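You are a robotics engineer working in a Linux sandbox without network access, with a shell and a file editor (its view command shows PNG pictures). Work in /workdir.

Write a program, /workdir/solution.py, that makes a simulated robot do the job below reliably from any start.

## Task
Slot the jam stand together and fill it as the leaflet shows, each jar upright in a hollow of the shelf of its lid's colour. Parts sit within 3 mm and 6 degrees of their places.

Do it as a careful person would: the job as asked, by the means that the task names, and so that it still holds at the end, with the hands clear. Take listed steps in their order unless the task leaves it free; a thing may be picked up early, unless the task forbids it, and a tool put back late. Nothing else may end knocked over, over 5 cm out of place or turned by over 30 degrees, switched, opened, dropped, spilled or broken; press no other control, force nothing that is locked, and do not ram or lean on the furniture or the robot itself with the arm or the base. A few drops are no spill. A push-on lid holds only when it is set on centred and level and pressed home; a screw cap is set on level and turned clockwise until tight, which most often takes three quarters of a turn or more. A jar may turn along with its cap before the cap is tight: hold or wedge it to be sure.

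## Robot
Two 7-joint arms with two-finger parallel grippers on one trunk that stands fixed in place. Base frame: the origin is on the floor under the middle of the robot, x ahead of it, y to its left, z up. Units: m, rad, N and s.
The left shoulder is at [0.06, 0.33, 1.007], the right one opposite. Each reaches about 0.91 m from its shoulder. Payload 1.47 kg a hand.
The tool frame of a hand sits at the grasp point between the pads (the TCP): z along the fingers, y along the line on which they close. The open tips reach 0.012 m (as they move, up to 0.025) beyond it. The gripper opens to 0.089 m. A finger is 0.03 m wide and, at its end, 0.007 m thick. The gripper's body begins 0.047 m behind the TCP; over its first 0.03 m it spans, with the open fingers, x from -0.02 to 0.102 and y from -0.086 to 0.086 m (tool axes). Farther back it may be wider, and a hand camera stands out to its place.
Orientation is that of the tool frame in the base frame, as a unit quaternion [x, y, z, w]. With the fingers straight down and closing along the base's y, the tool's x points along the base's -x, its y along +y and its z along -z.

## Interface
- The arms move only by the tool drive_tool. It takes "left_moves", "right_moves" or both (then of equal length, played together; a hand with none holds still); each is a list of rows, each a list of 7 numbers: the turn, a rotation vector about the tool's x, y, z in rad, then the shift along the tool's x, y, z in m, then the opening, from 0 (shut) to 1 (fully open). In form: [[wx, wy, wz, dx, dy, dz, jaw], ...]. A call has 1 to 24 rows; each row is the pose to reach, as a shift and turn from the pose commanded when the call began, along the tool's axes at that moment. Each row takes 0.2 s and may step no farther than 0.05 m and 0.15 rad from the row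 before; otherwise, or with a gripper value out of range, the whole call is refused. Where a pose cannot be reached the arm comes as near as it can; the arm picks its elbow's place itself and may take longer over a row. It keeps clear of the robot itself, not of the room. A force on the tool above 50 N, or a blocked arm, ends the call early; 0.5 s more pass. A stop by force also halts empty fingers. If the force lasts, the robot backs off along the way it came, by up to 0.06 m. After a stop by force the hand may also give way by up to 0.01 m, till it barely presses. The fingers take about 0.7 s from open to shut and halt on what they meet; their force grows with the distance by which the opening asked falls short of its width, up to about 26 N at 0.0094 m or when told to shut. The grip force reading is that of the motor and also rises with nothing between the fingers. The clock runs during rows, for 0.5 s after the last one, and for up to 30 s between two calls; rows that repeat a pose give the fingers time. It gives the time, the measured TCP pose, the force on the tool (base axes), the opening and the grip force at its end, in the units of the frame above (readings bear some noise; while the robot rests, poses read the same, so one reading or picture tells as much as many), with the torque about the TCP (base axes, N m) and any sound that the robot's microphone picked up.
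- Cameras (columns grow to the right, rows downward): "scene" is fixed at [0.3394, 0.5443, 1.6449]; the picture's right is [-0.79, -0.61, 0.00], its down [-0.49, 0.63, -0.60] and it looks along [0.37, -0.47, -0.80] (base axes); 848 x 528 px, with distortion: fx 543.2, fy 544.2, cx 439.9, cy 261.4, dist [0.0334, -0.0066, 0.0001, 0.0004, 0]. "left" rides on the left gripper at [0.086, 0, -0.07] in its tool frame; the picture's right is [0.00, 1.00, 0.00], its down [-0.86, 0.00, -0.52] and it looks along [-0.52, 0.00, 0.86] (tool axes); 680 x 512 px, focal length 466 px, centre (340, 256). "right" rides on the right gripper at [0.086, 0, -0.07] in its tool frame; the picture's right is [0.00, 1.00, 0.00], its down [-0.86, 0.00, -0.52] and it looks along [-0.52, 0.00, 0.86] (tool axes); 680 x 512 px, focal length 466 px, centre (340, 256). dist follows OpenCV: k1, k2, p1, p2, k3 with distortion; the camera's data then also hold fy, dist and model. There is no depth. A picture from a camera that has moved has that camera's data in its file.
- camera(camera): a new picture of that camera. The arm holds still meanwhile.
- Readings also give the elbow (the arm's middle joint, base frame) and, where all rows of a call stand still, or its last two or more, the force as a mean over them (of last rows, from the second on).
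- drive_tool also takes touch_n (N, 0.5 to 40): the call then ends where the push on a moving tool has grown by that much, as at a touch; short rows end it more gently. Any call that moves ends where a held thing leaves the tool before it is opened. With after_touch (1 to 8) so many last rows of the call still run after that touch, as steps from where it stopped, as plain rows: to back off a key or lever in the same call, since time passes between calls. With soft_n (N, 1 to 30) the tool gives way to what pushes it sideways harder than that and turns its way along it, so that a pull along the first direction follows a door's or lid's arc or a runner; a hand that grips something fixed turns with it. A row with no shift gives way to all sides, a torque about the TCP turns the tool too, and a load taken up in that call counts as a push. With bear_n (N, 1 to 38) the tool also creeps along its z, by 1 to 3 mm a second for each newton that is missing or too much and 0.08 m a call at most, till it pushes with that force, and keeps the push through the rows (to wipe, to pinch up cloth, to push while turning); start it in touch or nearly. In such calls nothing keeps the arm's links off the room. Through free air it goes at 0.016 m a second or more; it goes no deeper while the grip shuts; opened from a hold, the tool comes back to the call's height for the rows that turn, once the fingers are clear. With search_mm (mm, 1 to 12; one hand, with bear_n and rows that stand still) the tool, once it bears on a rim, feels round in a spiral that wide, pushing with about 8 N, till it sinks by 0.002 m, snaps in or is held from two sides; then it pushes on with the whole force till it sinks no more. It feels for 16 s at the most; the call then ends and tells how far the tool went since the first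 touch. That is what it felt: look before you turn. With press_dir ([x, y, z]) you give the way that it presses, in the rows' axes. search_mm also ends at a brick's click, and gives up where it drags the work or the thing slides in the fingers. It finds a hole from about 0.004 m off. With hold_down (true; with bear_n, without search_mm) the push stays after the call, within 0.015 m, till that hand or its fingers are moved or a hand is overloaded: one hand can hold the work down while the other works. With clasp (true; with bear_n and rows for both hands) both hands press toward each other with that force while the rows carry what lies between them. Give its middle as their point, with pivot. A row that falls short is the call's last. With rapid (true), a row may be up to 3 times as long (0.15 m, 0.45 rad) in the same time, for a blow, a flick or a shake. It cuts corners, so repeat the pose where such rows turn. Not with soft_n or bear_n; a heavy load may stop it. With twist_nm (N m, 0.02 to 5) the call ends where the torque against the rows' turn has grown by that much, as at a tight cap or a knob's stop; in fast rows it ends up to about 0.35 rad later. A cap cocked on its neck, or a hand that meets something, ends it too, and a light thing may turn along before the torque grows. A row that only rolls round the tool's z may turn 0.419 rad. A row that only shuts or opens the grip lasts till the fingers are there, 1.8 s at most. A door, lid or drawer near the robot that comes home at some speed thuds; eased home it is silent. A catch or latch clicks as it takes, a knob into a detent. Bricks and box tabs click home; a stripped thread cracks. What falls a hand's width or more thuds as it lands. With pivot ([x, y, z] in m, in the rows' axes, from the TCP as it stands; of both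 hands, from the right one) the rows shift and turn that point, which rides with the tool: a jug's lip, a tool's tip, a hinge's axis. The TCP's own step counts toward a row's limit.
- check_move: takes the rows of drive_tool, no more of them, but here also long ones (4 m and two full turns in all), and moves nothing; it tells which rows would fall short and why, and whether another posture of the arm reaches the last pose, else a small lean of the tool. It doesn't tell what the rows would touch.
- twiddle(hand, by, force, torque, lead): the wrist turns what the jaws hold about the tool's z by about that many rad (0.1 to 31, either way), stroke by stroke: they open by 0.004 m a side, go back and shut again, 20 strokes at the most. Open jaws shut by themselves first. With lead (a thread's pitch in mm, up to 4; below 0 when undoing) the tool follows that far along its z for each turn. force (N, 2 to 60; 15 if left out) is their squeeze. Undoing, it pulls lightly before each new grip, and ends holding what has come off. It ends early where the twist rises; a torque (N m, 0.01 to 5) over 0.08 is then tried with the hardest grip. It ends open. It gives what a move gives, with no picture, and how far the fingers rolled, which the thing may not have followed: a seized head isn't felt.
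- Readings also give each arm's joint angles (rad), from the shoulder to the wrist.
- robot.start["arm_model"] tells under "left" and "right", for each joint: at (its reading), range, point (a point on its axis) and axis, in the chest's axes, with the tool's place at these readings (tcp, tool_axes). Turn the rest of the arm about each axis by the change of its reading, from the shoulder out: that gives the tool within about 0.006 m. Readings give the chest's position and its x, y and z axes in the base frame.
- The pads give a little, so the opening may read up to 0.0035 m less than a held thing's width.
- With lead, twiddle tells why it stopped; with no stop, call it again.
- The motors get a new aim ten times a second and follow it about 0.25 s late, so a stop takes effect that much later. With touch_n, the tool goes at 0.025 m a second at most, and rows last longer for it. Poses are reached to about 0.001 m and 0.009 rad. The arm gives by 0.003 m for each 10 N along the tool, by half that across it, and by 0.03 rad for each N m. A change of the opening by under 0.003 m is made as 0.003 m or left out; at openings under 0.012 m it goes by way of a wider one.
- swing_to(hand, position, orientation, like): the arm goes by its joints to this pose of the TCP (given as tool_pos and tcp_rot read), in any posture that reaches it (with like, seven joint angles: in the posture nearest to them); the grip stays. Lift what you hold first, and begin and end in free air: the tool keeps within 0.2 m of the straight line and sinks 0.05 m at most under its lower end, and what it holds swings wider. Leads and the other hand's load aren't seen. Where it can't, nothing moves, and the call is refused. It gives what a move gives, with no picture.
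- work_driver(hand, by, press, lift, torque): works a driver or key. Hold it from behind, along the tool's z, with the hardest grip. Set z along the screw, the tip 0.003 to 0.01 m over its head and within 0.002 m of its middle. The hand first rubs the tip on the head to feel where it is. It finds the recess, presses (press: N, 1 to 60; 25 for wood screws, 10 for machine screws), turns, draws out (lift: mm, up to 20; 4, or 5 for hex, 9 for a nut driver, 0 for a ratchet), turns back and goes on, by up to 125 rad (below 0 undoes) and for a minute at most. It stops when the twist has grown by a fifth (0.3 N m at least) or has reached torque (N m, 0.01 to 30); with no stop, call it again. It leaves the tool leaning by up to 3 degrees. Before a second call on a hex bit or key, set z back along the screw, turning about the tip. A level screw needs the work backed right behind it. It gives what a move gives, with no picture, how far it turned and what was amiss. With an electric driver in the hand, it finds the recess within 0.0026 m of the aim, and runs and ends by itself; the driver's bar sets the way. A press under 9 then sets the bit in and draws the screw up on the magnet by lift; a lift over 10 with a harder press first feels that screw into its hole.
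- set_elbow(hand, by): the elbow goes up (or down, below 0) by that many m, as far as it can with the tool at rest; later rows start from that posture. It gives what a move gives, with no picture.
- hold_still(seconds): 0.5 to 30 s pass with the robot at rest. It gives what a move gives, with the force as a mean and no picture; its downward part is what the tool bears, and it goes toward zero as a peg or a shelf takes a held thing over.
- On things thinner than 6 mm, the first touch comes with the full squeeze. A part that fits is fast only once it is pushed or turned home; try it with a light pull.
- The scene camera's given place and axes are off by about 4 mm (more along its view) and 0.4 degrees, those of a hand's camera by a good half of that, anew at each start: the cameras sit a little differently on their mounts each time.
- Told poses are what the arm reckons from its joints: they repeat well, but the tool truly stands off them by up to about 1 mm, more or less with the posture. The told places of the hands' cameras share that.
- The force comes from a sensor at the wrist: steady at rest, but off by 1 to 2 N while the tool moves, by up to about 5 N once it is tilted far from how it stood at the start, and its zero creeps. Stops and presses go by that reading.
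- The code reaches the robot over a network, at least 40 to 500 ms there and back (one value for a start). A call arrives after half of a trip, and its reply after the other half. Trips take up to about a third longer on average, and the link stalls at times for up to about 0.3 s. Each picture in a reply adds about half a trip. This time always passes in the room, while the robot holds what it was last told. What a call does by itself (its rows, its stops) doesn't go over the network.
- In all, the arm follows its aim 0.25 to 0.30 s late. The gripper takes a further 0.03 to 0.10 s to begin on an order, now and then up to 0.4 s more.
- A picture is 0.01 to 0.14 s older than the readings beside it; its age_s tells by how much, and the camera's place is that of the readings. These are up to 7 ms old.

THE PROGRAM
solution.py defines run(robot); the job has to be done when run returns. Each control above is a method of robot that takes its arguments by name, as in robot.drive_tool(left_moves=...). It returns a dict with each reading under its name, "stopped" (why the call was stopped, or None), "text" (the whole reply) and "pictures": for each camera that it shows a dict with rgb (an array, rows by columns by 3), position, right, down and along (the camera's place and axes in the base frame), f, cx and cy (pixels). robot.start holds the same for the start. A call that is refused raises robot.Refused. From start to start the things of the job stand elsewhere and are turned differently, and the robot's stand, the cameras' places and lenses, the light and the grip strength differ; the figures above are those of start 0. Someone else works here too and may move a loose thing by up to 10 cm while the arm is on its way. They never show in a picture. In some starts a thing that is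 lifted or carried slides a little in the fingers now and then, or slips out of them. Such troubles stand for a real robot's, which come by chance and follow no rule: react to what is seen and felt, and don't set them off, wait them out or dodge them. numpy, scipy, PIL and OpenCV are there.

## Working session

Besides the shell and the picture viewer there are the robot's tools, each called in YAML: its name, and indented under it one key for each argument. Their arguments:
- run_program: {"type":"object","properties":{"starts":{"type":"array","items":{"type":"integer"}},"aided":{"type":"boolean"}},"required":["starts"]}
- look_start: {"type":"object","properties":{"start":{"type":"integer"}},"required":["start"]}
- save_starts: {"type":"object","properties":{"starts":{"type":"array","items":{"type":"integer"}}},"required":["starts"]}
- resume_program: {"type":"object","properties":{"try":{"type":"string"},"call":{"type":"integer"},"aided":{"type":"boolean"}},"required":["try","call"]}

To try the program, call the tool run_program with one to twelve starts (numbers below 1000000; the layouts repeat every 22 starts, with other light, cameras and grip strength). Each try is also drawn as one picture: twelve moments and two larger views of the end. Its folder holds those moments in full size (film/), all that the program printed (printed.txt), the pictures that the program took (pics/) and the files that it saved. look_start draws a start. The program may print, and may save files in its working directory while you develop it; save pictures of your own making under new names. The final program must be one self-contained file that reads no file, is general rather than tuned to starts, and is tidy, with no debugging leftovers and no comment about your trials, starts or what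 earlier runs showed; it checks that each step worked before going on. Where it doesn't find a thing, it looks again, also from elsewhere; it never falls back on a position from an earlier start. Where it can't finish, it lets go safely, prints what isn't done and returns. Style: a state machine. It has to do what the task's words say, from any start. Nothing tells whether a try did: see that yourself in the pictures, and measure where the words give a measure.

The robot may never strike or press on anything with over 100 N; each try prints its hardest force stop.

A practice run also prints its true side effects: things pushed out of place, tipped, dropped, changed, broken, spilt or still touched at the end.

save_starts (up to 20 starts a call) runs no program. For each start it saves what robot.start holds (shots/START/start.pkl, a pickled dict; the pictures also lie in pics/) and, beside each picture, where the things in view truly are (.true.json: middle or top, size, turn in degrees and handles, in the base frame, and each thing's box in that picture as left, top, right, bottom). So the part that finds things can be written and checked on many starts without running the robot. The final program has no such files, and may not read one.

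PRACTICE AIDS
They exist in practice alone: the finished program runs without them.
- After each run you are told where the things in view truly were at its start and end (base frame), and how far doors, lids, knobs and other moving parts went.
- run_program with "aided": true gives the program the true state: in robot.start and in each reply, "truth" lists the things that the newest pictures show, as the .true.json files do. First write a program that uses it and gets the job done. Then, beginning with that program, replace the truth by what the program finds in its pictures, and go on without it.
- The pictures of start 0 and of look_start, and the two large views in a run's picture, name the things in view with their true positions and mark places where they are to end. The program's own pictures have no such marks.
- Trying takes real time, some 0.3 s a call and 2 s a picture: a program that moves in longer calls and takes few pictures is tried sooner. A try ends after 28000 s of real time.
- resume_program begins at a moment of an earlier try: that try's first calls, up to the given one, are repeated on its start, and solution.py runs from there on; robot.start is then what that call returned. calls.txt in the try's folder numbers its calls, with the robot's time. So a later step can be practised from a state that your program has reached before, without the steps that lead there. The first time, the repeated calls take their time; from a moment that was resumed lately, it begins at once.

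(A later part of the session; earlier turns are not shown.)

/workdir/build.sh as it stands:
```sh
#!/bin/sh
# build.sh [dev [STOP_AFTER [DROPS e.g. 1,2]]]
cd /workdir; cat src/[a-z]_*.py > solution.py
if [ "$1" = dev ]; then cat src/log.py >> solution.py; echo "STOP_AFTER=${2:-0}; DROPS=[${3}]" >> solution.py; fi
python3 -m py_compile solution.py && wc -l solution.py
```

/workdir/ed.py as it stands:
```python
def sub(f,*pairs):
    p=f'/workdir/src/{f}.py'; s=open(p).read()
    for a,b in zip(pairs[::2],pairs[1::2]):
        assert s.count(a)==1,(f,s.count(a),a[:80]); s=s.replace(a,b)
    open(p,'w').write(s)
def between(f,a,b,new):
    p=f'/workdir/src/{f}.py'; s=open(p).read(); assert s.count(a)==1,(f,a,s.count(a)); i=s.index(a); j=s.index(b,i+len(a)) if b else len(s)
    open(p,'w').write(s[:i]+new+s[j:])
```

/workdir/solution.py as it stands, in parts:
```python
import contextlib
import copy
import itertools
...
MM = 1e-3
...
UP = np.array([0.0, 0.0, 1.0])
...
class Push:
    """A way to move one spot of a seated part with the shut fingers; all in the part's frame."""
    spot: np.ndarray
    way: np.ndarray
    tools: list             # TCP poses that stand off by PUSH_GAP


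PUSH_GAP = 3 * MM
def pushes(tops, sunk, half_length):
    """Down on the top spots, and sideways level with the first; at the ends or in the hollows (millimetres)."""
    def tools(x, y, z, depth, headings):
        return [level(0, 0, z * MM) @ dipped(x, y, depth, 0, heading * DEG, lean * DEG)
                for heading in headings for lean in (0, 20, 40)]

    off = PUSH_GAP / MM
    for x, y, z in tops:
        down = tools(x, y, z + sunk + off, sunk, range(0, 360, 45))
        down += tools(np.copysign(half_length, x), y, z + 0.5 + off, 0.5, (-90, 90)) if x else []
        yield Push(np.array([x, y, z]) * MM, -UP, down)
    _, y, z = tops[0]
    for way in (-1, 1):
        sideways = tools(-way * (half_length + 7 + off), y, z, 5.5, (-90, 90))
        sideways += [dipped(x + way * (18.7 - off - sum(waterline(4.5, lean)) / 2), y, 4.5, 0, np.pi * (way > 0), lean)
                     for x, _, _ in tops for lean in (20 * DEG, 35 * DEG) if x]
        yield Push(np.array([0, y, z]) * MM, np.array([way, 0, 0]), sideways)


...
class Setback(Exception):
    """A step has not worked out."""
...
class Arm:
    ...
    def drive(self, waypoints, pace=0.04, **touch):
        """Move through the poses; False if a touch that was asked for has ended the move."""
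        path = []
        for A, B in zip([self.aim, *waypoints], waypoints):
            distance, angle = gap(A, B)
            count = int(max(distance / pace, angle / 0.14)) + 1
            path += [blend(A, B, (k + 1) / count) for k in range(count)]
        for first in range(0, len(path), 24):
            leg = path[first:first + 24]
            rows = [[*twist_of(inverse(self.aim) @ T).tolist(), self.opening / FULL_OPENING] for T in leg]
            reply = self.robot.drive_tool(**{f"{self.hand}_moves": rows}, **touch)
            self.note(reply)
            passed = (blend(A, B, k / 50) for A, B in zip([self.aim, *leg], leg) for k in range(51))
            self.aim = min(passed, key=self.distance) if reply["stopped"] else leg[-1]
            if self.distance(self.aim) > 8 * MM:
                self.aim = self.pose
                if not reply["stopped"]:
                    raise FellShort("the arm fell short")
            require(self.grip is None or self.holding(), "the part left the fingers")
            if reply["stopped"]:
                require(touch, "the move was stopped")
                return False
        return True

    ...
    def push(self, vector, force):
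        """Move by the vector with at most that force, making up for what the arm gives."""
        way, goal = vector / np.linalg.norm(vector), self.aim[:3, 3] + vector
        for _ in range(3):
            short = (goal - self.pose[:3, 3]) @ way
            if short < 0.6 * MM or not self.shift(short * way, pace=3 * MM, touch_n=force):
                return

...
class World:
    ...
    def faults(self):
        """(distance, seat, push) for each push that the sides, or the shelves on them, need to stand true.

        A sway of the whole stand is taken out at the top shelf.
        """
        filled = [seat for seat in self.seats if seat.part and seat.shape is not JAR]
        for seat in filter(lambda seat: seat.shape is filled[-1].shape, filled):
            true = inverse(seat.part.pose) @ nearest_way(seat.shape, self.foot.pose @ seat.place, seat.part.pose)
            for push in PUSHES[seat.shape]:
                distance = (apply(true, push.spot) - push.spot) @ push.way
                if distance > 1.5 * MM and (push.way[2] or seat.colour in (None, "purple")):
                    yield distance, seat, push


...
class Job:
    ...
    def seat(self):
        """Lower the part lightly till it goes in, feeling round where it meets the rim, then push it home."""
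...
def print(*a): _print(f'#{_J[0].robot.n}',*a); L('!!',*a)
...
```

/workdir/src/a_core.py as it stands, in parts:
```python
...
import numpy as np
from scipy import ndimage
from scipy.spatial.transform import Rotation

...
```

```bash
cd /workdir && cat src/c_vision.py
```

```text
# ---------------------------------------------------------------- pictures and edge fitting

class View:
    """One picture with its camera; `mount` corrects the told camera pose."""

    def __init__(self, picture, mount=np.eye(4), screens=NOTHING):
        u, _, vt = np.linalg.svd(np.array([picture[k] for k in ("right", "down", "along")]).T)
        self.told = pose(picture["position"], u @ vt)
        self.mount = mount
        self.screens = screens
        self.focal = np.array([picture["f"], picture.get("fy", picture["f"])])
        self.middle = np.array([picture["cx"], picture["cy"]]) - 0.5
        self.radial = picture.get("dist", (0.0, 0.0))[:2]
        self.rgb = np.asarray(picture["rgb"], np.float32)
        self.image = np.log(cv2.GaussianBlur(self.rgb, (0, 0), 0.7) + 30)

    @property
    def camera(self):
        return self.told @ self.mount

    @property
    def eye(self):
        return self.camera[:3, 3]

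    def project(self, points):
        local = apply(inverse(self.camera), points)
        flat = np.where(local[..., 2:] > 0.01, local[..., :2] / np.maximum(local[..., 2:], 0.01), 2.0)
        r2 = np.minimum((flat ** 2).sum(-1, keepdims=True), 1.5)
        return self.middle + self.focal * flat * (1 + self.radial[0] * r2 + self.radial[1] * r2 ** 2)

    def holds(self, pixels, border=4):
        return ((pixels > border) & (pixels < np.array(self.rgb.shape[1::-1]) - 1 - border)).all(-1)

    def shows(self, points, others=NOTHING):
        seen = self.holds(self.project(points))
        seen[seen] = ~Boxes.join([self.screens, others]).hide(self.eye, points[seen])
        return seen

    def sample(self, pixels):
        grid = pixels.reshape(len(pixels), -1, 2).astype(np.float32)
        values = cv2.remap(self.image, grid, None, cv2.INTER_LINEAR, borderMode=cv2.BORDER_REPLICATE)
        return values.reshape(*pixels.shape[:-1], 3)


def visible_edges(view, shape, T, others):
    """The edges that stand out in the picture: outlines, and creases between two broad faces."""
    edges = shape.edges.at(T)
    sight = view.eye - edges.point
    distance = np.linalg.norm(sight, axis=1, keepdims=True)
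    breadth = np.einsum("nki,ni->nk", edges.normals, sight) * edges.widths * view.focal[0] / distance ** 2
    mirroring = shape.glossy & (breadth.max(1) > 1.4) & (breadth.max(1) < 5)
    keep = (breadth.prod(1) < 0) & ~mirroring | (breadth.min(1) > 5)
    keep &= abs((edges.along * sight / distance).sum(1)) < 0.95
    keep[keep] = view.shows(edges.point[keep], others if shape.convex else Boxes.join([others, shape.boxes.at(T)]))
    return shape.edges.only(keep)


def seek_edges(view, edges, reach):
    """For each edge point: the nearest strong edge in the picture, its normal and its strength."""
    pixels = view.project(edges.point)
    along = view.project(edges.point + edges.along * MM) - pixels
    along /= np.linalg.norm(along, axis=1, keepdims=True)
    normal = np.c_[along[:, 1], -along[:, 0]]
    steps = np.arange(-2 * reach - 3, 2 * reach + 4) / 2
    grid = (pixels[:, None, None] + steps[:, None, None] * normal[:, None, None]
            + np.arange(-2, 3)[:, None] * along[:, None, None])
    profile = np.exp(view.sample(grid)).mean(2)
    rise = (profile[:, 2:] - profile[:, :-2]) / profile.mean((1, 2), keepdims=True)
    slope = np.linalg.norm(rise, axis=2) * (rise.sum(2) * edges.tone[:, None] >= 0)
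    before, here, after = slope[:, :-2], slope[:, 1:-1], slope[:, 2:]
    peak = here * ((here >= before) & (here > after))
    best = np.argmax(peak * np.exp(-(steps[2:-2] / reach) ** 2), 1)
    before, here, after, peak = (a[np.arange(len(best)), best] for a in (before, here, after, peak))
    offset = steps[2:-2][best] + np.clip(0.25 * (after - before) / (2 * here - before - after + 1e-9), -0.3, 0.3)
    return pixels + offset[:, None] * normal, normal, peak ** 2 / (peak ** 2 + 0.04 ** 2)


def spread(tilt, yaw, across, up):
    """Expected errors of a pose as six twists in the base's axes, from degrees and millimetres."""
    return np.diag([tilt * DEG, tilt * DEG, yaw * DEG, across * MM, across * MM, up * MM])


def leverage(view, edges):
    """For each edge point, the level direction in which a shift of the part would show there."""
    across = np.cross(edges.along, edges.point - view.eye)
    return across[:, :2] / np.linalg.norm(across, axis=1, keepdims=True)


def firmness(view, shape, T, others):
    """How many visible edge points hold a shape in the level direction in which the fewest do."""
    pulls = leverage(view, visible_edges(view, shape, T, others).at(T))
    return np.linalg.eigvalsh(pulls.T @ pulls)[0]


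@dataclass
class Fit:
    """A measured pose, the share of its `count` edge points that agree, and the weight of its twists."""
    pose: np.ndarray
    support: float = 0.0
    count: int = 0
    information: np.ndarray = None

    @property
    def evidence(self):
        return self.support * self.count / (self.count + 10)

    @property
    def proof(self):
        """How many more points agree than would by chance."""
        return (self.support - 0.5) * self.count


def fit(views, shape, guess, doubt, others=NOTHING, reaches=(8, 5, 3, 2, 2), draw=np.zeros(6)):
    """Lay a shape's edges on the pictures, beginning `draw` times the expected errors off the guess."""
    doubt = adjoint(pose(axes=guess[:3, :3].T)) @ doubt
    prior = np.linalg.inv(doubt @ doubt.T)
    T = guess @ from_twist(doubt @ draw)
    for reach in reaches:
        seen = [(view, visible_edges(view, shape, T, others)) for view in views]
        seen = [(view, edges) for view, edges in seen if len(edges.point) >= 12]
        if not seen:
            return Fit(guess)
        found, normal, strength = map(np.concatenate, zip(*(seek_edges(v, edges.at(T), reach) for v, edges in seen)))

        def misfit(P):
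            return ((np.concatenate([v.project(apply(P, edges.point)) for v, edges in seen]) - found) * normal).sum(1)

        error = misfit(T)
        J = np.array([misfit(T @ from_twist(step)) - error for step in np.eye(6) * 1e-5]).T / 1e-5
        for scale in (0.7, 0.45, 0.3, 0.3):
            weight = strength / (1 + (error / (scale * reach + 0.3)) ** 2) ** 2
            information = J.T @ (weight[:, None] * J)
            pull = J.T @ (weight * error) + prior @ twist_of(inverse(guess) @ T)
            T = T @ from_twist(-np.linalg.solve(information + prior, pull))
            error = misfit(T)
    zoom = np.concatenate([v.focal[0] / np.linalg.norm(edges.at(T).point - v.eye, axis=1) for v, edges in seen])
    agree = strength * (abs(error) < np.maximum(1.2, 0.25 * MM * zoom))
    pulls = (np.concatenate([leverage(v, edges.at(T)) for v, edges in seen]) @ polygon(0, 0, 1, 36).T) ** 2
    weakest = ((agree @ pulls + 2) / (pulls.sum(0) + 2)).min()
    return Fit(T, min(agree.mean(), weakest + 0.15), len(found), information)


def bettered(best, others):
    """A fit or, as long as it fails to take hold, whichever of the others is clearly better."""
    while best.count and best.support <= 0.78 and (other := next(others, None)):
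        if other.support > best.support + max(0.08, 10 / best.count):
            best = other
    return best


def refit(views, shape, guess, doubt, others, starts=12, reaches=(8, 5, 3, 2, 2)):
    """A fit that starts again from round the guess where it fails to take hold."""
    draws = np.random.default_rng(0).normal(size=(starts, 6))
    return bettered(fit(views, shape, guess, doubt, others, reaches),
                    (fit(views, shape, guess, doubt, others, reaches, draw) for draw in draws))


MOUNT_SPREAD = np.array([0.005, 0.005, 0.005, 3 * MM, 3 * MM, 5 * MM])
ARM_SPREAD = np.array([0.0006, 0.0006, 0.0006, 0.3 * MM, 0.3 * MM, 0.3 * MM])


def calibrate(sightings):
    """The mount that brings one camera's sightings (view, part, fit) of level parts into agreement."""
    views = list(dict.fromkeys(view for view, _, _ in sightings))
    parts = list(dict.fromkeys(part for _, part, _ in sightings))
    spread = np.r_[MOUNT_SPREAD, np.tile(ARM_SPREAD, len(views)), np.ones(3 * len(parts))]
    normal, pull = np.diag(spread ** -2), np.zeros(len(spread))
    for view, part, seen in sightings:
        in_camera = inverse(view.camera) @ seen.pose
        v, p = 6 + 6 * views.index(view), 6 + 6 * len(views) + 3 * parts.index(part)
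        J = np.zeros((6, len(spread)))
        J[:, :6] = J[:, v:v + 6] = adjoint(inverse(in_camera))
        J[2:5, p:p + 3] = -np.eye(3)
        normal += J.T @ seen.information @ J
        pull += J.T @ seen.information @ twist_of(inverse(view.told @ in_camera) @ part.pose)
    return from_twist(np.linalg.solve(normal, pull)[:6])


# ---------------------------------------------------------------- searching a picture

class EdgeMaps:
    """How well pictures, laid flat on planes of some heights, show edges of each direction."""

    def __init__(self, views, area, cell, radius, others):
        self.views, self.cell, self.others = views, cell, others
        self.rim = int(radius / cell) + 2
        ticks = (np.arange(low - self.rim * cell, high + self.rim * cell, cell) for low, high in zip(*area))
        self.xy = np.stack(np.meshgrid(*ticks, indexing="ij"), -1)
        self.planes = {}

    def flatten(self, view, z):
        """Where the plane is seen, the gradient's squares, and the gradient of brightness."""
        points = np.dstack([self.xy, np.full(self.xy.shape[:2], z)])
        pixels = view.project(points).astype(np.float32)
        blur = 0.4 * self.cell * view.focal[0] / max(view.eye[2] - z, 0.05)
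        flat = cv2.remap(cv2.GaussianBlur(view.image, (0, 0), blur), pixels, None, cv2.INTER_LINEAR)
        sparse = points[::3, ::3]
        seen = view.shows(sparse.reshape(-1, 3), self.others).reshape(sparse.shape[:2])
        seen = seen.repeat(3, 0).repeat(3, 1)[:len(flat), :flat.shape[1]] & view.holds(pixels)
        gx, gy = np.gradient(flat, axis=(0, 1))
        squares = np.array([np.einsum("ijc,ijc->ij", a, b) for a, b in ((gx, gx), (gx, gy), (gy, gy))])
        return seen, *(seen * squares / (squares[0] + squares[2] + 0.07 ** 2)), gx.sum(2), gy.sum(2)

    def plane(self, storey):
        """Maps for 16 directions of edges that are brighter on their left, then for 8 of either tone."""
        if storey not in self.planes:
            total, count = np.zeros((16, *self.xy.shape[:2]), np.float32), np.float32(0.3)
            for view in self.views:
                seen, xx, xy, yy, gx, gy = self.flatten(view, storey * self.cell)
                count = count + seen
                for sector, (y, x) in enumerate(np.float32(polygon(0, 0, 1, 16)[:8] * (1, -1))):
                    strength = (x * x * xx + 2 * x * y * xy + y * y * yy) ** 2
                    rising = strength * (x * gx + y * gy > 0)
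                    total[sector] += rising
                    total[sector + 8] += strength - rising
            self.planes[storey] = ((np.concatenate([total, total[:8] + total[8:]]) + 0.1) / count * 255).astype(np.uint8)
        return self.planes[storey]

    def score(self, edges):
        """Mean strength of the edges, for each place of the area that they may be shifted to."""
        sector = np.round(np.arctan2(edges.along[:, 1], edges.along[:, 0]) * 8 / np.pi).astype(int)
        layers = np.where(edges.tone == 0, 16 + sector % 8, (sector + 8 * (edges.tone < 0)) % 16)
        cells = np.round(edges.point / self.cell).astype(int) + (self.rim, self.rim, 0)
        rows, columns = (size - 2 * self.rim for size in self.xy.shape[:2])
        total = np.zeros((rows, columns), np.uint16)
        for (i, j, storey), layer in zip(cells.tolist(), layers.tolist()):
            total += self.plane(storey)[layer, i:i + rows, j:j + columns]
        return total / np.float32(255 * len(cells))


def plan_view(shape, attitude, most=110):
    """A sample of the near-level edges that show from straight above."""
    edges = shape.edges.at(attitude)
    rise = edges.normals[..., 2]
    sharp = (rise.min(1) < 0.1) | (edges.widths.min(1) > MM)
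    edges = edges.only((rise.max(1) >= 0.1) & sharp & (abs(edges.along[:, 2]) < 0.8))
    if not shape.convex:
        edges = edges.only(~shape.boxes.at(attitude).hide(attitude[:3, 3] + 10 * UP, edges.point))
    return edges.only(np.random.default_rng(0).permutation(len(edges.point))[:most])


def search(maps, shape, attitudes, yaws, most):
    """Likeliest poses of a shape that rests in one of the attitudes, turned and shifted on the level."""
    places = maps.xy[maps.rim:-maps.rim, maps.rim:-maps.rim]
    best, choice, trials = np.zeros(places.shape[:2], np.float32), np.zeros(places.shape[:2], int), []
    for attitude in attitudes:
        edges = plan_view(shape, attitude)
        for turning in (level(0, 0, 0, yaw) for yaw in yaws):
            score = maps.score(edges.at(turning))
            choice[score > best] = len(trials)
            best = np.maximum(best, score)
            trials.append(turning @ attitude)
    poses = []
    while len(poses) < most and best.max() > 0.37:
        peak = np.unravel_index(best.argmax(), best.shape)
        poses.append(level(*places[peak], 0) @ trials[choice[peak]])
        best[abs(places - places[peak]).max(2) < 0.017] = 0
    return poses
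```

```bash
cd /workdir && python - <<'E'
exec(open('/workdir/ed.py').read())
sub('a_core','import contextlib\n','''"""Slots the jam stand together and fills it: sides, then shelves from the top down, then jars by colour.

The hand cameras find and measure the parts by fitting edge models of them. A planner picks the arm and
the grasp for each part, and the state machine `Job` takes it, seats it by feel, checks the result,
trues up the stand, and searches anew for whatever has been moved or has slipped out of the fingers.
"""
import contextlib
''')
sub('f_world','''                if distance > 1.5 * MM and (push.way[2] or seat.colour in (None, "purple")):
                    yield''','''                if distance > push.slack and (push.way[2] or seat.colour in (None, "purple")):
                    yield''')
sub('d_plan','''    tools: list             # TCP poses that stand off by PUSH_GAP
''','''    tools: list             # TCP poses that stand off by PUSH_GAP
    slack: float            # how far off the spot may be left
''','-UP, down)','-UP, down, 1.2 * MM)','np.array([way, 0, 0]), sideways)','np.array([way, 0, 0]), sideways, 1.5 * MM)')
sub('e_arm','''            reply = self.robot.drive_tool(**{f"{self.hand}_moves": rows}, **touch)
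''','''            try:
                reply = self.robot.drive_tool(**{f"{self.hand}_moves": rows}, **touch)
            except self.robot.Refused as refusal:
                raise Setback(f"the move was refused: {refusal}") from refusal
''')
E
./build.sh; python -m pyflakes solution.py 2>&1 | head; awk 'length>120' solution.py | wc -l
```

```text
2018 solution.py
python3.13: No module named pyflakes
2
```

```bash
cd /workdir && awk 'length>120 {print FILENAME": "$0}' src/[a-z]_*.py; python - <<'E'
import ast,re,collections
s=open('/workdir/solution.py').read()
t=ast.parse(s)
names=collections.Counter(re.findall(r'[A-Za-z_][A-Za-z_0-9]*',s))
for n in ast.walk(t):
    if isinstance(n,(ast.FunctionDef,ast.ClassDef)) and names[n.name]<2: print('unused def',n.name)
    if isinstance(n,ast.Name) and isinstance(n.ctx,ast.Store) and names[n.id]<2: print('unused var',n.id)
    if isinstance(n,ast.alias) and names[(n.asname or n.name)]<2: print('unused import',n.name)
E
```

```text
src/c_vision.py:             self.planes[storey] = ((np.concatenate([total, total[:8] + total[8:]]) + 0.1) / count * 255).astype(np.uint8)
src/g_job.py:         """A picture from the pose nearest to `near` from which each group of parts can be measured in all directions."""
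unused import ndimage
unused def __str__
unused def survey
unused def seek
unused def plan
unused def approach
unused def hand_over
unused def release
unused def check
unused def inspect
unused def press
unused def recover
unused def finish
```

```bash
cd /workdir && python - <<'E'
exec(open('/workdir/ed.py').read())
sub('a_core','from scipy import ndimage\n','')
sub('c_vision','''            self.planes[storey] = ((np.concatenate([total, total[:8] + total[8:]]) + 0.1) / count * 255).astype(np.uint8)
''','''            layers = np.concatenate([total, total[:8] + total[8:]])
            self.planes[storey] = ((layers + 0.1) / count * 255).astype(np.uint8)
''')
sub('g_job','"""A picture from the pose nearest to `near` from which each group of parts can be measured in all directions."""','"""A picture from the pose nearest to `near` that lets each group of parts be measured in all directions."""')
E
./build.sh; mkdir -p old/src_037; cp src/*.py old/src_037/
```

```text
2018 solution.py
```

run_program:
  starts: [200,201,202,203,204,205,206,207,208,209,210]

```text
start 200: the program ran to its end; ended at 1157 s after 683 calls; force stops 0; side effects: none; picture: runs/037_start200/film.png
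truly, at the start (base frame, m): slate foot middle [0.404, -0.063, 0.76], turned -81.0 degrees; stepped side middle [0.342, 0.152, 0.815], turned -92.0 degrees; stepped side middle [0.34, 0.107, 0.815], turned -92.0 degrees; red jar shelf middle [0.347, 0.32, 0.768], turned -2.0 degrees; red jam jar middle [0.287, -0.256, 0.776], turned -89.0 degrees; red jam jar middle [0.343, -0.371, 0.776], turned -129.0 degrees; red jam jar middle [0.396, -0.312, 0.776], turned -169.0 degrees; orange jar shelf middle [0.349, 0.408, 0.768], turned -2.0 degrees; orange jam jar middle [0.288, -0.314, 0.776], turned -49.0 degrees; orange jam jar middle [0.341, -0.255, 0.776], turned -89.0 degrees; orange jam jar middle [0.397, -0.37, 0.776], turned -129.0 degrees; purple jar shelf middle [0.344, 0.232, 0.768], turned -2.0 degrees; purple jam jar middle [0.289, -0.372, 0.776], turned -9.0 degrees; purple jam jar middle [0.342, -0.313, 0.776], turned -49.0 degrees; purple jam jar middle [0.395, -0.254, 0.776], turned -89.0 degrees; leaflet middle [0.649, 0.005, 0.883], turned -89.0 degrees
truly, at the end (base frame, m): slate foot middle [0.404, -0.063, 0.76], turned -81.0 degrees; stepped side middle [0.39, 0.032, 0.816], turned -81.0 degrees; stepped side middle [0.419, -0.158, 0.816], turned -82.0 degrees; red jar shelf middle [0.344, -0.072, 0.811], turned -81.0 degrees; red jam jar middle [0.343, -0.071, 0.831], turned 146.0 degrees; red jam jar middle [0.352, -0.129, 0.831], turned 106.0 degrees; red jam jar middle [0.335, -0.014, 0.831], turned 80.0 degrees; orange jar shelf middle [0.404, -0.063, 0.839], turned -81.0 degrees; orange jam jar middle [0.395, -0.005, 0.859], turned -145.0 degrees; orange jam jar middle [0.404, -0.063, 0.859], turned -95.0 degrees; orange jam jar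 middle [0.413, -0.12, 0.859], turned 45.0 degrees; purple jar shelf middle [0.465, -0.054, 0.867], turned 99.0 degrees; purple jam jar middle [0.474, -0.111, 0.887], turned -30.0 degrees; purple jam jar middle [0.465, -0.054, 0.887], turned -71.0 degrees; purple jam jar middle [0.456, 0.004, 0.887], turned -110.0 degrees
SEAT: the side does not go in
SEAT: the side does not go in
The stand is built and filled.

start 201: the program ran to its end; ended at 823 s after 466 calls; force stops 0; side effects: none; picture: runs/037_start201/film.png
truly, at the start (base frame, m): slate foot middle [0.621, -0.042, 0.76], turned -82.0 degrees; stepped side middle [0.562, 0.169, 0.815], turned -82.0 degrees; stepped side middle [0.568, 0.125, 0.815], turned -82.0 degrees; red jar shelf middle [0.539, 0.336, 0.768], turned 8.0 degrees; red jam jar middle [0.606, -0.229, 0.776], turned -90.0 degrees; red jam jar middle [0.661, -0.344, 0.776], turned -130.0 degrees; red jam jar middle [0.715, -0.286, 0.776], turned -170.0 degrees; orange jar shelf middle [0.527, 0.423, 0.768], turned 8.0 degrees; orange jam jar middle [0.607, -0.287, 0.776], turned -50.0 degrees; orange jam jar middle [0.66, -0.228, 0.776], turned -90.0 degrees; orange jam jar middle [0.721, -0.351, 0.776], turned 76.0 degrees; purple jar shelf middle [0.551, 0.249, 0.768], turned 8.0 degrees; purple jam jar middle [0.607, -0.345, 0.776], turned -10.0 degrees; purple jam jar middle [0.661, -0.286, 0.776], turned -50.0 degrees; purple jam jar middle [0.714, -0.228, 0.776], turned -90.0 degrees; ribbed parts board middle [0.546, 0.286, 0.759], turned -82.0 degrees
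truly, at the end (base frame, m): slate foot middle [0.621, -0.042, 0.76], turned -82.0 degrees; stepped side middle [0.635, -0.137, 0.816], turned -82.0 degrees; stepped side middle [0.607, 0.053, 0.816], turned -81.0 degrees; red jar shelf middle [0.561, -0.051, 0.811], turned -81.0 degrees; red jam jar middle [0.552, 0.006, 0.831], turned -140.0 degrees; red jam jar middle [0.56, -0.051, 0.831], turned -151.0 degrees; red jam jar middle [0.568, -0.108, 0.831], turned -161.0 degrees; orange jar shelf middle [0.621, -0.042, 0.839], turned -82.0 degrees; orange jam jar middle [0.613, 0.016, 0.86], turned 48.0 degrees; orange jam jar middle [0.621, -0.042, 0.859], turned 39.0 degrees; orange jam jar middle [0.63, -0.099, 0.859], turned 84.0 degrees; purple jar shelf middle [0.681, -0.033, 0.867], turned -82.0 degrees; purple jam jar middle [0.681, -0.033, 0.887], turned 28.0 degrees; purple jam jar middle [0.689, -0.091, 0.887], turned 48.0 degrees; purple jam jar middle [0.673, 0.025, 0.887], turned -37.0 degrees
The stand is built and filled.

start 202: the program ran to its end; ended at 790 s after 465 calls; force stops 0; side effects: none; picture: runs/037_start202/film.png
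truly, at the start (base frame, m): slate foot middle [0.564, -0.044, 0.76], turned -78.0 degrees; stepped side middle [0.533, 0.168, 0.815], turned -87.0 degrees; stepped side middle [0.536, 0.123, 0.815], turned -87.0 degrees; red jar shelf middle [0.523, 0.335, 0.768], turned 3.0 degrees; red jam jar middle [0.503, -0.236, 0.776], turned -85.0 degrees; red jam jar middle [0.566, -0.347, 0.776], turned -125.0 degrees; red jam jar middle [0.615, -0.284, 0.776], turned -165.0 degrees; orange jar shelf middle [0.518, 0.423, 0.768], turned 3.0 degrees; orange jam jar middle [0.508, -0.294, 0.776], turned -45.0 degrees; orange jam jar middle [0.556, -0.231, 0.776], turned -85.0 degrees; orange jam jar middle [0.62, -0.342, 0.776], turned -125.0 degrees; purple jar shelf middle [0.529, 0.248, 0.768], turned 3.0 degrees; purple jam jar middle [0.513, -0.351, 0.776], turned -5.0 degrees; purple jam jar middle [0.561, -0.289, 0.776], turned -45.0 degrees; purple jam jar middle [0.61, -0.227, 0.776], turned -85.0 degrees; rimmed jar board middle [0.561, -0.289, 0.756], turned -85.0 degrees
truly, at the end (base frame, m): slate foot middle [0.564, -0.044, 0.76], turned -78.0 degrees; stepped side middle [0.544, 0.051, 0.817], turned -78.0 degrees; stepped side middle [0.585, -0.138, 0.816], turned -78.0 degrees; red jar shelf middle [0.505, -0.056, 0.811], turned -78.0 degrees; red jam jar middle [0.492, 0.0, 0.831], turned 152.0 degrees; red jam jar middle [0.504, -0.057, 0.831], turned 37.0 degrees; red jam jar middle [0.516, -0.113, 0.831], turned -3.0 degrees; orange jar shelf middle [0.564, -0.043, 0.839], turned -78.0 degrees; orange jam jar middle [0.576, -0.1, 0.859], turned 72.0 degrees; orange jam jar middle [0.564, -0.043, 0.859], turned -118.0 degrees; orange jam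 jar middle [0.552, 0.013, 0.859], turned -8.0 degrees; purple jar shelf middle [0.624, -0.03, 0.867], turned -78.0 degrees; purple jam jar middle [0.624, -0.03, 0.887], turned -23.0 degrees; purple jam jar middle [0.612, 0.026, 0.887], turned -18.0 degrees; purple jam jar middle [0.636, -0.088, 0.887], turned 137.0 degrees
The stand is built and filled.

start 203: the program ran to its end; ended at 780 s after 467 calls; force stops 0; side effects: none; picture: runs/037_start203/film.png
truly, at the start (base frame, m): slate foot middle [0.656, -0.126, 0.76], turned 166.0 degrees; stepped side middle [0.709, 0.089, 0.815], turned -94.0 degrees; stepped side middle [0.706, 0.044, 0.815], turned -94.0 degrees; red jar shelf middle [0.72, 0.257, 0.768], turned -4.0 degrees; red jam jar middle [0.596, -0.315, 0.776], turned -92.0 degrees; red jam jar middle [0.647, -0.433, 0.776], turned -132.0 degrees; red jam jar middle [0.702, -0.376, 0.776], turned -172.0 degrees; orange jar shelf middle [0.726, 0.344, 0.768], turned -4.0 degrees; orange jam jar middle [0.594, -0.373, 0.776], turned -52.0 degrees; orange jam jar middle [0.65, -0.317, 0.776], turned -92.0 degrees; orange jam jar middle [0.701, -0.434, 0.776], turned -132.0 degrees; purple jar shelf middle [0.714, 0.169, 0.768], turned -4.0 degrees; purple jam jar middle [0.593, -0.431, 0.776], turned -12.0 degrees; purple jam jar middle [0.648, -0.375, 0.776], turned -52.0 degrees; purple jam jar middle [0.704, -0.318, 0.776], turned -92.0 degrees; ribbed parts board middle [0.717, 0.207, 0.759], turned -94.0 degrees
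truly, at the end (base frame, m): slate foot middle [0.656, -0.126, 0.76], turned 166.0 degrees; stepped side middle [0.564, -0.103, 0.817], turned 166.0 degrees; stepped side middle [0.75, -0.15, 0.817], turned 166.0 degrees; red jar shelf middle [0.672, -0.067, 0.811], turned -14.0 degrees; red jam jar middle [0.729, -0.082, 0.831], turned -44.0 degrees; red jam jar middle [0.672, -0.068, 0.831], turned -12.0 degrees; red jam jar middle [0.615, -0.053, 0.831], turned -96.0 degrees; orange jar shelf middle [0.657, -0.126, 0.839], turned -14.0 degrees; orange jam jar middle [0.712, -0.141, 0.859], turned 144.0 degrees; orange jam jar middle [0.657, -0.126, 0.859], turned -31.0 degrees; orange jam jar middle [0.6, -0.112, 0.859], turned -116.0 degrees; purple jar shelf middle [0.642, -0.186, 0.867], turned -14.0 degrees; purple jam jar middle [0.586, -0.171, 0.887], turned -41.0 degrees; purple jam jar middle [0.699, -0.2, 0.887], turned -66.0 degrees; purple jam jar middle [0.642, -0.186, 0.887], turned 149.0 degrees
The stand is built and filled.

start 204: the program ran to its end; ended at 809 s after 440 calls; force stops 0; side effects: none; picture: runs/037_start204/film.png
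truly, at the start (base frame, m): slate foot middle [0.6, -0.012, 0.76], turned -170.0 degrees; stepped side middle [0.566, 0.207, 0.815], turned -84.0 degrees; stepped side middle [0.571, 0.162, 0.815], turned -84.0 degrees; red jar shelf middle [0.548, 0.374, 0.768], turned 6.0 degrees; red jam jar middle [0.57, -0.19, 0.776], turned -87.0 degrees; red jam jar middle [0.629, -0.303, 0.776], turned -127.0 degrees; red jam jar middle [0.68, -0.243, 0.776], turned -167.0 degrees; orange jar shelf middle [0.539, 0.462, 0.768], turned 6.0 degrees; orange jam jar middle [0.573, -0.248, 0.776], turned -47.0 degrees; orange jam jar middle [0.624, -0.188, 0.776], turned -87.0 degrees; orange jam jar middle [0.683, -0.301, 0.776], turned -127.0 degrees; purple jar shelf middle [0.557, 0.287, 0.768], turned 6.0 degrees; purple jam jar middle [0.575, -0.306, 0.776], turned -7.0 degrees; purple jam jar middle [0.627, -0.245, 0.776], turned -47.0 degrees; purple jam jar middle [0.678, -0.185, 0.776], turned -87.0 degrees; rimmed jar board middle [0.627, -0.245, 0.756], turned -87.0 degrees
truly, at the end (base frame, m): slate foot middle [0.6, -0.012, 0.76], turned -170.0 degrees; stepped side middle [0.506, -0.029, 0.816], turned -170.0 degrees; stepped side middle [0.695, 0.005, 0.817], turned -170.0 degrees; red jar shelf middle [0.59, 0.048, 0.811], turned 10.0 degrees; red jam jar middle [0.533, 0.038, 0.831], turned -30.0 degrees; red jam jar middle [0.59, 0.049, 0.831], turned -56.0 degrees; red jam jar middle [0.647, 0.059, 0.831], turned -81.0 degrees; orange jar shelf middle [0.6, -0.012, 0.839], turned 10.0 degrees; orange jam jar middle [0.6, -0.012, 0.859], turned 159.0 degrees; orange jam jar middle [0.657, -0.001, 0.859], turned -32.0 degrees; orange jam jar middle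 [0.543, -0.022, 0.859], turned 78.0 degrees; purple jar shelf middle [0.611, -0.072, 0.867], turned 10.0 degrees; purple jam jar middle [0.669, -0.062, 0.887], turned -42.0 degrees; purple jam jar middle [0.611, -0.072, 0.887], turned 8.0 degrees; purple jam jar middle [0.554, -0.081, 0.887], turned -47.0 degrees
The stand is built and filled.

start 205: the program ran to its end; ended at 977 s after 480 calls; force stops 0; side effects: none; picture: runs/037_start205/film.png
truly, at the start (base frame, m): slate foot middle [0.609, 0.018, 0.76], turned -78.0 degrees; stepped side middle [0.563, 0.256, 0.815], turned -88.0 degrees; stepped side middle [0.565, 0.211, 0.815], turned -88.0 degrees; red jar shelf middle [0.556, 0.423, 0.768], turned 2.0 degrees; red jam jar middle [0.572, -0.167, 0.776], turned -77.0 degrees; red jam jar middle [0.652, -0.267, 0.776], turned -117.0 degrees; red jam jar middle [0.691, -0.198, 0.776], turned -157.0 degrees; orange jar shelf middle [0.553, 0.511, 0.768], turned 2.0 degrees; orange jam jar middle [0.586, -0.223, 0.776], turned -37.0 degrees; orange jam jar middle [0.625, -0.155, 0.776], turned -77.0 degrees; orange jam jar middle [0.704, -0.255, 0.776], turned -117.0 degrees; purple jar shelf middle [0.56, 0.336, 0.768], turned 2.0 degrees; purple jam jar middle [0.599, -0.28, 0.776], turned 3.0 degrees; purple jam jar middle [0.638, -0.211, 0.776], turned -37.0 degrees; purple jam jar middle [0.678, -0.142, 0.776], turned -77.0 degrees; rimmed jar board middle [0.638, -0.211, 0.756], turned -77.0 degrees
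truly, at the end (base frame, m): slate foot middle [0.609, 0.018, 0.76], turned -78.0 degrees; stepped side middle [0.629, -0.076, 0.816], turned -78.0 degrees; stepped side middle [0.59, 0.112, 0.817], turned -78.0 degrees; red jar shelf middle [0.55, 0.006, 0.811], turned -79.0 degrees; red jam jar middle [0.549, 0.006, 0.831], turned 69.0 degrees; red jam jar middle [0.561, -0.051, 0.831], turned 29.0 degrees; red jam jar middle [0.538, 0.063, 0.832], turned -160.0 degrees; orange jar shelf middle [0.61, 0.018, 0.839], turned 101.0 degrees; orange jam jar middle [0.61, 0.018, 0.859], turned 19.0 degrees; orange jam jar middle [0.598, 0.075, 0.859], turned -95.0 degrees; orange jam jar middle [0.621, -0.039, 0.859], turned 0.0 degrees; purple jar shelf middle [0.669, 0.03, 0.867], turned -79.0 degrees; purple jam jar middle [0.658, 0.087, 0.887], turned -3.0 degrees; purple jam jar middle [0.681, -0.027, 0.887], turned -116.0 degrees; purple jam jar middle [0.669, 0.03, 0.887], turned -170.0 degrees; copper hopper middle [0.301, -0.792, 0.773], turned 148.0 degrees
CARRY: the part left the fingers
The stand is built and filled.

start 206: the program ran to its end; ended at 976 s after 496 calls; force stops 0; side effects: none; picture: runs/037_start206/film.png
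truly, at the start (base frame, m): slate foot middle [0.647, -0.046, 0.76], turned 18.0 degrees; stepped side middle [0.614, 0.173, 0.815], turned -86.0 degrees; stepped side middle [0.617, 0.128, 0.815], turned -86.0 degrees; red jar shelf middle [0.602, 0.341, 0.768], turned 4.0 degrees; red jam jar middle [0.594, -0.24, 0.776], turned -82.0 degrees; red jam jar middle [0.664, -0.347, 0.776], turned -122.0 degrees; red jam jar middle [0.709, -0.282, 0.776], turned -162.0 degrees; orange jar shelf middle [0.596, 0.429, 0.768], turned 4.0 degrees; orange jam jar middle [0.602, -0.297, 0.776], turned -42.0 degrees; orange jam jar middle [0.647, -0.232, 0.776], turned -82.0 degrees; orange jam jar middle [0.717, -0.339, 0.776], turned -122.0 degrees; purple jar shelf middle [0.608, 0.253, 0.768], turned 4.0 degrees; purple jam jar middle [0.61, -0.355, 0.776], turned -2.0 degrees; purple jam jar middle [0.655, -0.29, 0.776], turned -42.0 degrees; purple jam jar middle [0.701, -0.225, 0.776], turned -82.0 degrees; ribbed parts board middle [0.606, 0.291, 0.759], turned -86.0 degrees
truly, at the end (base frame, m): slate foot middle [0.647, -0.046, 0.76], turned 18.0 degrees; stepped side middle [0.738, -0.017, 0.816], turned 17.0 degrees; stepped side middle [0.555, -0.075, 0.816], turned 18.0 degrees; red jar shelf middle [0.665, -0.104, 0.812], turned 18.0 degrees; red jam jar middle [0.666, -0.104, 0.832], turned -126.0 degrees; red jam jar middle [0.721, -0.087, 0.831], turned 91.0 degrees; red jam jar middle [0.61, -0.121, 0.832], turned 142.0 degrees; orange jar shelf middle [0.647, -0.046, 0.839], turned 18.0 degrees; orange jam jar middle [0.647, -0.046, 0.859], turned 35.0 degrees; orange jam jar middle [0.702, -0.029, 0.859], turned -5.0 degrees; orange jam jar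 middle [0.592, -0.064, 0.859], turned 151.0 degrees; purple jar shelf middle [0.628, 0.012, 0.867], turned 17.0 degrees; purple jam jar middle [0.683, 0.029, 0.887], turned -14.0 degrees; purple jam jar middle [0.573, -0.005, 0.887], turned -55.0 degrees; purple jam jar middle [0.627, 0.012, 0.887], turned -110.0 degrees
APPROACH: the red jar is not where it was
The stand is built and filled.

start 207: the program ran to its end; ended at 790 s after 451 calls; force stops 0; side effects: none; picture: runs/037_start207/film.png
truly, at the start (base frame, m): slate foot middle [0.726, -0.036, 0.76], turned -95.0 degrees; stepped side middle [0.725, 0.186, 0.815], turned -86.0 degrees; stepped side middle [0.728, 0.141, 0.815], turned -86.0 degrees; red jar shelf middle [0.713, 0.353, 0.768], turned 4.0 degrees; red jam jar middle [0.613, -0.231, 0.776], turned -83.0 degrees; red jam jar middle [0.681, -0.339, 0.776], turned -123.0 degrees; red jam jar middle [0.728, -0.275, 0.776], turned -163.0 degrees; orange jar shelf middle [0.707, 0.441, 0.768], turned 4.0 degrees; orange jam jar middle [0.621, -0.289, 0.776], turned -43.0 degrees; orange jam jar middle [0.667, -0.224, 0.776], turned -83.0 degrees; orange jam jar middle [0.735, -0.333, 0.776], turned -123.0 degrees; purple jar shelf middle [0.719, 0.266, 0.768], turned 4.0 degrees; purple jam jar middle [0.628, -0.346, 0.776], turned -3.0 degrees; purple jam jar middle [0.674, -0.282, 0.776], turned -43.0 degrees; purple jam jar middle [0.721, -0.218, 0.776], turned -83.0 degrees; rimmed jar board middle [0.674, -0.282, 0.756], turned -83.0 degrees
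truly, at the end (base frame, m): slate foot middle [0.726, -0.036, 0.76], turned -95.0 degrees; stepped side middle [0.718, -0.132, 0.816], turned -95.0 degrees; stepped side middle [0.734, 0.059, 0.816], turned -95.0 degrees; red jar shelf middle [0.665, -0.031, 0.811], turned 86.0 degrees; red jam jar middle [0.67, 0.026, 0.831], turned 18.0 degrees; red jam jar middle [0.665, -0.032, 0.831], turned -127.0 degrees; red jam jar middle [0.661, -0.089, 0.831], turned -167.0 degrees; orange jar shelf middle [0.726, -0.036, 0.839], turned -94.0 degrees; orange jam jar middle [0.726, -0.037, 0.859], turned 103.0 degrees; orange jam jar middle [0.73, 0.021, 0.859], turned -87.0 degrees; orange jam jar middle [0.722, -0.094, 0.859], turned -142.0 degrees; purple jar shelf middle [0.787, -0.041, 0.867], turned 86.0 degrees; purple jam jar middle [0.792, 0.016, 0.887], turned -22.0 degrees; purple jam jar middle [0.787, -0.042, 0.887], turned -2.0 degrees; purple jam jar middle [0.782, -0.099, 0.887], turned -87.0 degrees
The stand is built and filled.

start 208: the program ran to its end; ended at 1126 s after 581 calls; force stops 0; side effects: none; picture: runs/037_start208/film.png
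truly, at the start (base frame, m): slate foot middle [0.661, -0.234, 0.76], turned -94.0 degrees; stepped side middle [0.713, -0.017, 0.815], turned -103.0 degrees; stepped side middle [0.703, -0.061, 0.815], turned -103.0 degrees; red jar shelf middle [0.753, 0.146, 0.768], turned -13.0 degrees; red jam jar middle [0.558, -0.403, 0.776], turned -103.0 degrees; red jam jar middle [0.585, -0.528, 0.776], turned -143.0 degrees; red jam jar middle [0.651, -0.483, 0.776], turned 177.0 degrees; orange jar shelf middle [0.773, 0.232, 0.768], turned -13.0 degrees; orange jam jar middle [0.545, -0.459, 0.776], turned -63.0 degrees; orange jam jar middle [0.611, -0.415, 0.776], turned -103.0 degrees; orange jam jar middle [0.641, -0.552, 0.776], turned 79.0 degrees; purple jar shelf middle [0.732, 0.061, 0.768], turned -13.0 degrees; purple jam jar middle [0.532, -0.516, 0.776], turned -23.0 degrees; purple jam jar middle [0.598, -0.471, 0.776], turned -63.0 degrees; purple jam jar middle [0.663, -0.426, 0.776], turned -103.0 degrees; rimmed jar board middle [0.598, -0.471, 0.756], turned -103.0 degrees
truly, at the end (base frame, m): slate foot middle [0.661, -0.234, 0.76], turned -94.0 degrees; stepped side middle [0.654, -0.33, 0.817], turned -94.0 degrees; stepped side middle [0.668, -0.139, 0.817], turned -94.0 degrees; red jar shelf middle [0.6, -0.231, 0.811], turned -94.0 degrees; red jam jar middle [0.604, -0.173, 0.831], turned 59.0 degrees; red jam jar middle [0.6, -0.231, 0.831], turned -146.0 degrees; red jam jar middle [0.597, -0.288, 0.831], turned -157.0 degrees; orange jar shelf middle [0.661, -0.235, 0.839], turned -94.0 degrees; orange jam jar middle [0.661, -0.235, 0.859], turned -172.0 degrees; orange jam jar middle [0.664, -0.177, 0.859], turned -136.0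 degrees; orange jam jar middle [0.657, -0.293, 0.859], turned 91.0 degrees; purple jar shelf middle [0.722, -0.239, 0.867], turned 86.0 degrees; purple jam jar middle [0.718, -0.298, 0.887], turned 18.0 degrees; purple jam jar middle [0.722, -0.24, 0.887], turned 38.0 degrees; purple jam jar middle [0.726, -0.182, 0.887], turned -32.0 degrees
The stand is built and filled.

start 209: the program ran to its end; ended at 894 s after 458 calls; force stops 0; side effects: none; picture: runs/037_start209/film.png
truly, at the start (base frame, m): slate foot middle [0.565, -0.257, 0.76], turned 155.0 degrees; stepped side middle [0.658, -0.04, 0.815], turned -94.0 degrees; stepped side middle [0.655, -0.085, 0.815], turned -94.0 degrees; red jar shelf middle [0.67, 0.128, 0.768], turned -4.0 degrees; red jam jar middle [0.473, -0.424, 0.776], turned -102.0 degrees; red jam jar middle [0.502, -0.549, 0.776], turned -142.0 degrees; red jam jar middle [0.566, -0.503, 0.776], turned 178.0 degrees; orange jar shelf middle [0.677, 0.215, 0.768], turned -4.0 degrees; orange jam jar middle [0.461, -0.481, 0.776], turned -62.0 degrees; orange jam jar middle [0.525, -0.435, 0.776], turned -102.0 degrees; orange jam jar middle [0.555, -0.56, 0.776], turned -142.0 degrees; purple jar shelf middle [0.664, 0.04, 0.768], turned -4.0 degrees; purple jam jar middle [0.449, -0.538, 0.776], turned -22.0 degrees; purple jam jar middle [0.514, -0.492, 0.776], turned -62.0 degrees; purple jam jar middle [0.578, -0.446, 0.776], turned -102.0 degrees; rimmed jar board middle [0.514, -0.492, 0.756], turned -102.0 degrees
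truly, at the end (base frame, m): slate foot middle [0.565, -0.257, 0.76], turned 155.0 degrees; stepped side middle [0.652, -0.297, 0.816], turned 156.0 degrees; stepped side middle [0.477, -0.218, 0.816], turned 156.0 degrees; red jar shelf middle [0.59, -0.202, 0.811], turned -25.0 degrees; orange jar shelf middle [0.565, -0.257, 0.839], turned -25.0 degrees; purple jar shelf middle [0.54, -0.313, 0.867], turned -24.0 degrees; rimmed jar board middle [0.514, -0.492, 0.756], turned -102.0 degrees
The stand is built and filled.

start 210: the program ran to its end; ended at 946 s after 531 calls; force stops 0; side effects: none; picture: runs/037_start210/film.png
truly, at the start (base frame, m): slate foot middle [0.609, -0.032, 0.76], turned 8.0 degrees; stepped side middle [0.578, 0.172, 0.815], turned -87.0 degrees; stepped side middle [0.58, 0.127, 0.815], turned -87.0 degrees; red jar shelf middle [0.568, 0.34, 0.768], turned 3.0 degrees; red jam jar middle [0.543, -0.23, 0.776], turned -94.0 degrees; red jam jar middle [0.589, -0.35, 0.776], turned -134.0 degrees; red jam jar middle [0.647, -0.296, 0.776], turned -174.0 degrees; orange jar shelf middle [0.563, 0.427, 0.768], turned 3.0 degrees; orange jam jar middle [0.539, -0.288, 0.776], turned -54.0 degrees; orange jam jar middle [0.597, -0.234, 0.776], turned -94.0 degrees; orange jam jar middle [0.642, -0.354, 0.776], turned -134.0 degrees; purple jar shelf middle [0.573, 0.252, 0.768], turned 3.0 degrees; purple jam jar middle [0.535, -0.346, 0.776], turned -14.0 degrees; purple jam jar middle [0.593, -0.292, 0.776], turned -54.0 degrees; purple jam jar middle [0.651, -0.238, 0.776], turned -94.0 degrees; ribbed parts board middle [0.571, 0.29, 0.759], turned -87.0 degrees
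truly, at the end (base frame, m): slate foot middle [0.609, -0.032, 0.76], turned 8.0 degrees; stepped side middle [0.704, -0.019, 0.816], turned 8.0 degrees; stepped side middle [0.514, -0.045, 0.816], turned 8.0 degrees; red jar shelf middle [0.618, -0.092, 0.811], turned -172.0 degrees; red jam jar middle [0.56, -0.1, 0.831], turned -162.0 degrees; red jam jar middle [0.618, -0.092, 0.831], turned 173.0 degrees; red jam jar middle [0.675, -0.084, 0.831], turned 44.0 degrees; orange jar shelf middle [0.609, -0.032, 0.839], turned 8.0 degrees; orange jam jar middle [0.552, -0.04, 0.859], turned -149.0 degrees; orange jam jar middle [0.667, -0.025, 0.859], turned -146.0 degrees; orange jam jar middle [0.609, -0.033, 0.859], turned 38.0 degrees; purple jar shelf middle [0.601, 0.029, 0.867], turned 7.0 degrees; purple jam jar middle [0.602, 0.029, 0.887], turned 68.0 degrees; purple jam jar middle [0.543, 0.021, 0.887], turned 28.0 degrees; purple jam jar middle [0.658, 0.036, 0.887], turned 168.0 degrees
APPROACH: the orange jar is not where it was
The stand is built and filled.
```

```bash
cd /workdir; ls runs/037_start200 runs/037_start200/pics | head -70; sed -n 28,75p runs/037_start200/calls.txt | cut -c1-170
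```

```text
runs/037_start200:
calls.txt
film
film.png
pics
printed.txt
solution.py

runs/037_start200/pics:
000_left.json
000_left.png
000_right.json
000_right.png
000_scene.json
000_scene.png
009_right.json
009_right.png
013_right.json
013_right.png
020_left.json
020_left.png
024_left.json
024_left.png
028_left.json
028_left.png
031_left.json
031_left.png
033_left.json
033_left.png
041_right.json
041_right.png
045_right.json
045_right.png
049_right.json
049_right.png
052_right.json
052_right.png
054_right.json
054_right.png
061_right.json
061_right.png
063_right.json
063_right.png
067_right.json
067_right.png
072_right.json
072_right.png
075_right.json
075_right.png
082_right.json
082_right.png
089_right.json
089_right.png
096_right.json
096_right.png
103_right.json
103_right.png
109_right.json
109_right.png
116_right.json
116_right.png
123_right.json
123_right.png
129_right.json
129_right.png
136_right.json
136_right.png
143_right.json
143_right.png
149_right.json
28 70.9 s drive_tool
29 73.1 s swing_to
30 74.9 s drive_tool
31 75.1 s camera
32 77.3 s swing_to
33 79.0 s drive_tool
34 79.3 s camera
35 83.0 s swing_to
36 85.8 s drive_tool
37 86.1 s camera
38 90.2 s drive_tool
39 90.4 s camera
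40 94.6 s drive_tool
41 94.8 s camera
42 103.8 s drive_tool
43 106.1 s swing_to
44 109.4 s drive_tool
45 110.4 s swing_to
46 110.6 s camera
47 113.3 s drive_tool
48 113.6 s camera
49 116.9 s drive_tool
50 118.3 s drive_tool
51 118.6 s camera
52 120.3 s drive_tool
53 124.2 s drive_tool
54 125.2 s swing_to
55 125.5 s camera
56 128.3 s drive_tool
57 129.4 s drive_tool
58 129.6 s camera
59 130.7 s drive_tool
60 132.0 s drive_tool
61 133.4 s drive_tool
62 135.3 s drive_tool
63 136.3 s drive_tool
64 136.5 s camera
65 138.5 s drive_tool
66 139.8 s drive_tool
67 141.2 s drive_tool
68 143.1 s drive_tool
69 144.1 s drive_tool
70 144.3 s camera
71 145.4 s drive_tool
72 146.8 s drive_tool
73 148.3 s drive_tool
74 149.3 s drive_tool
75 150.2 s drive_tool
```

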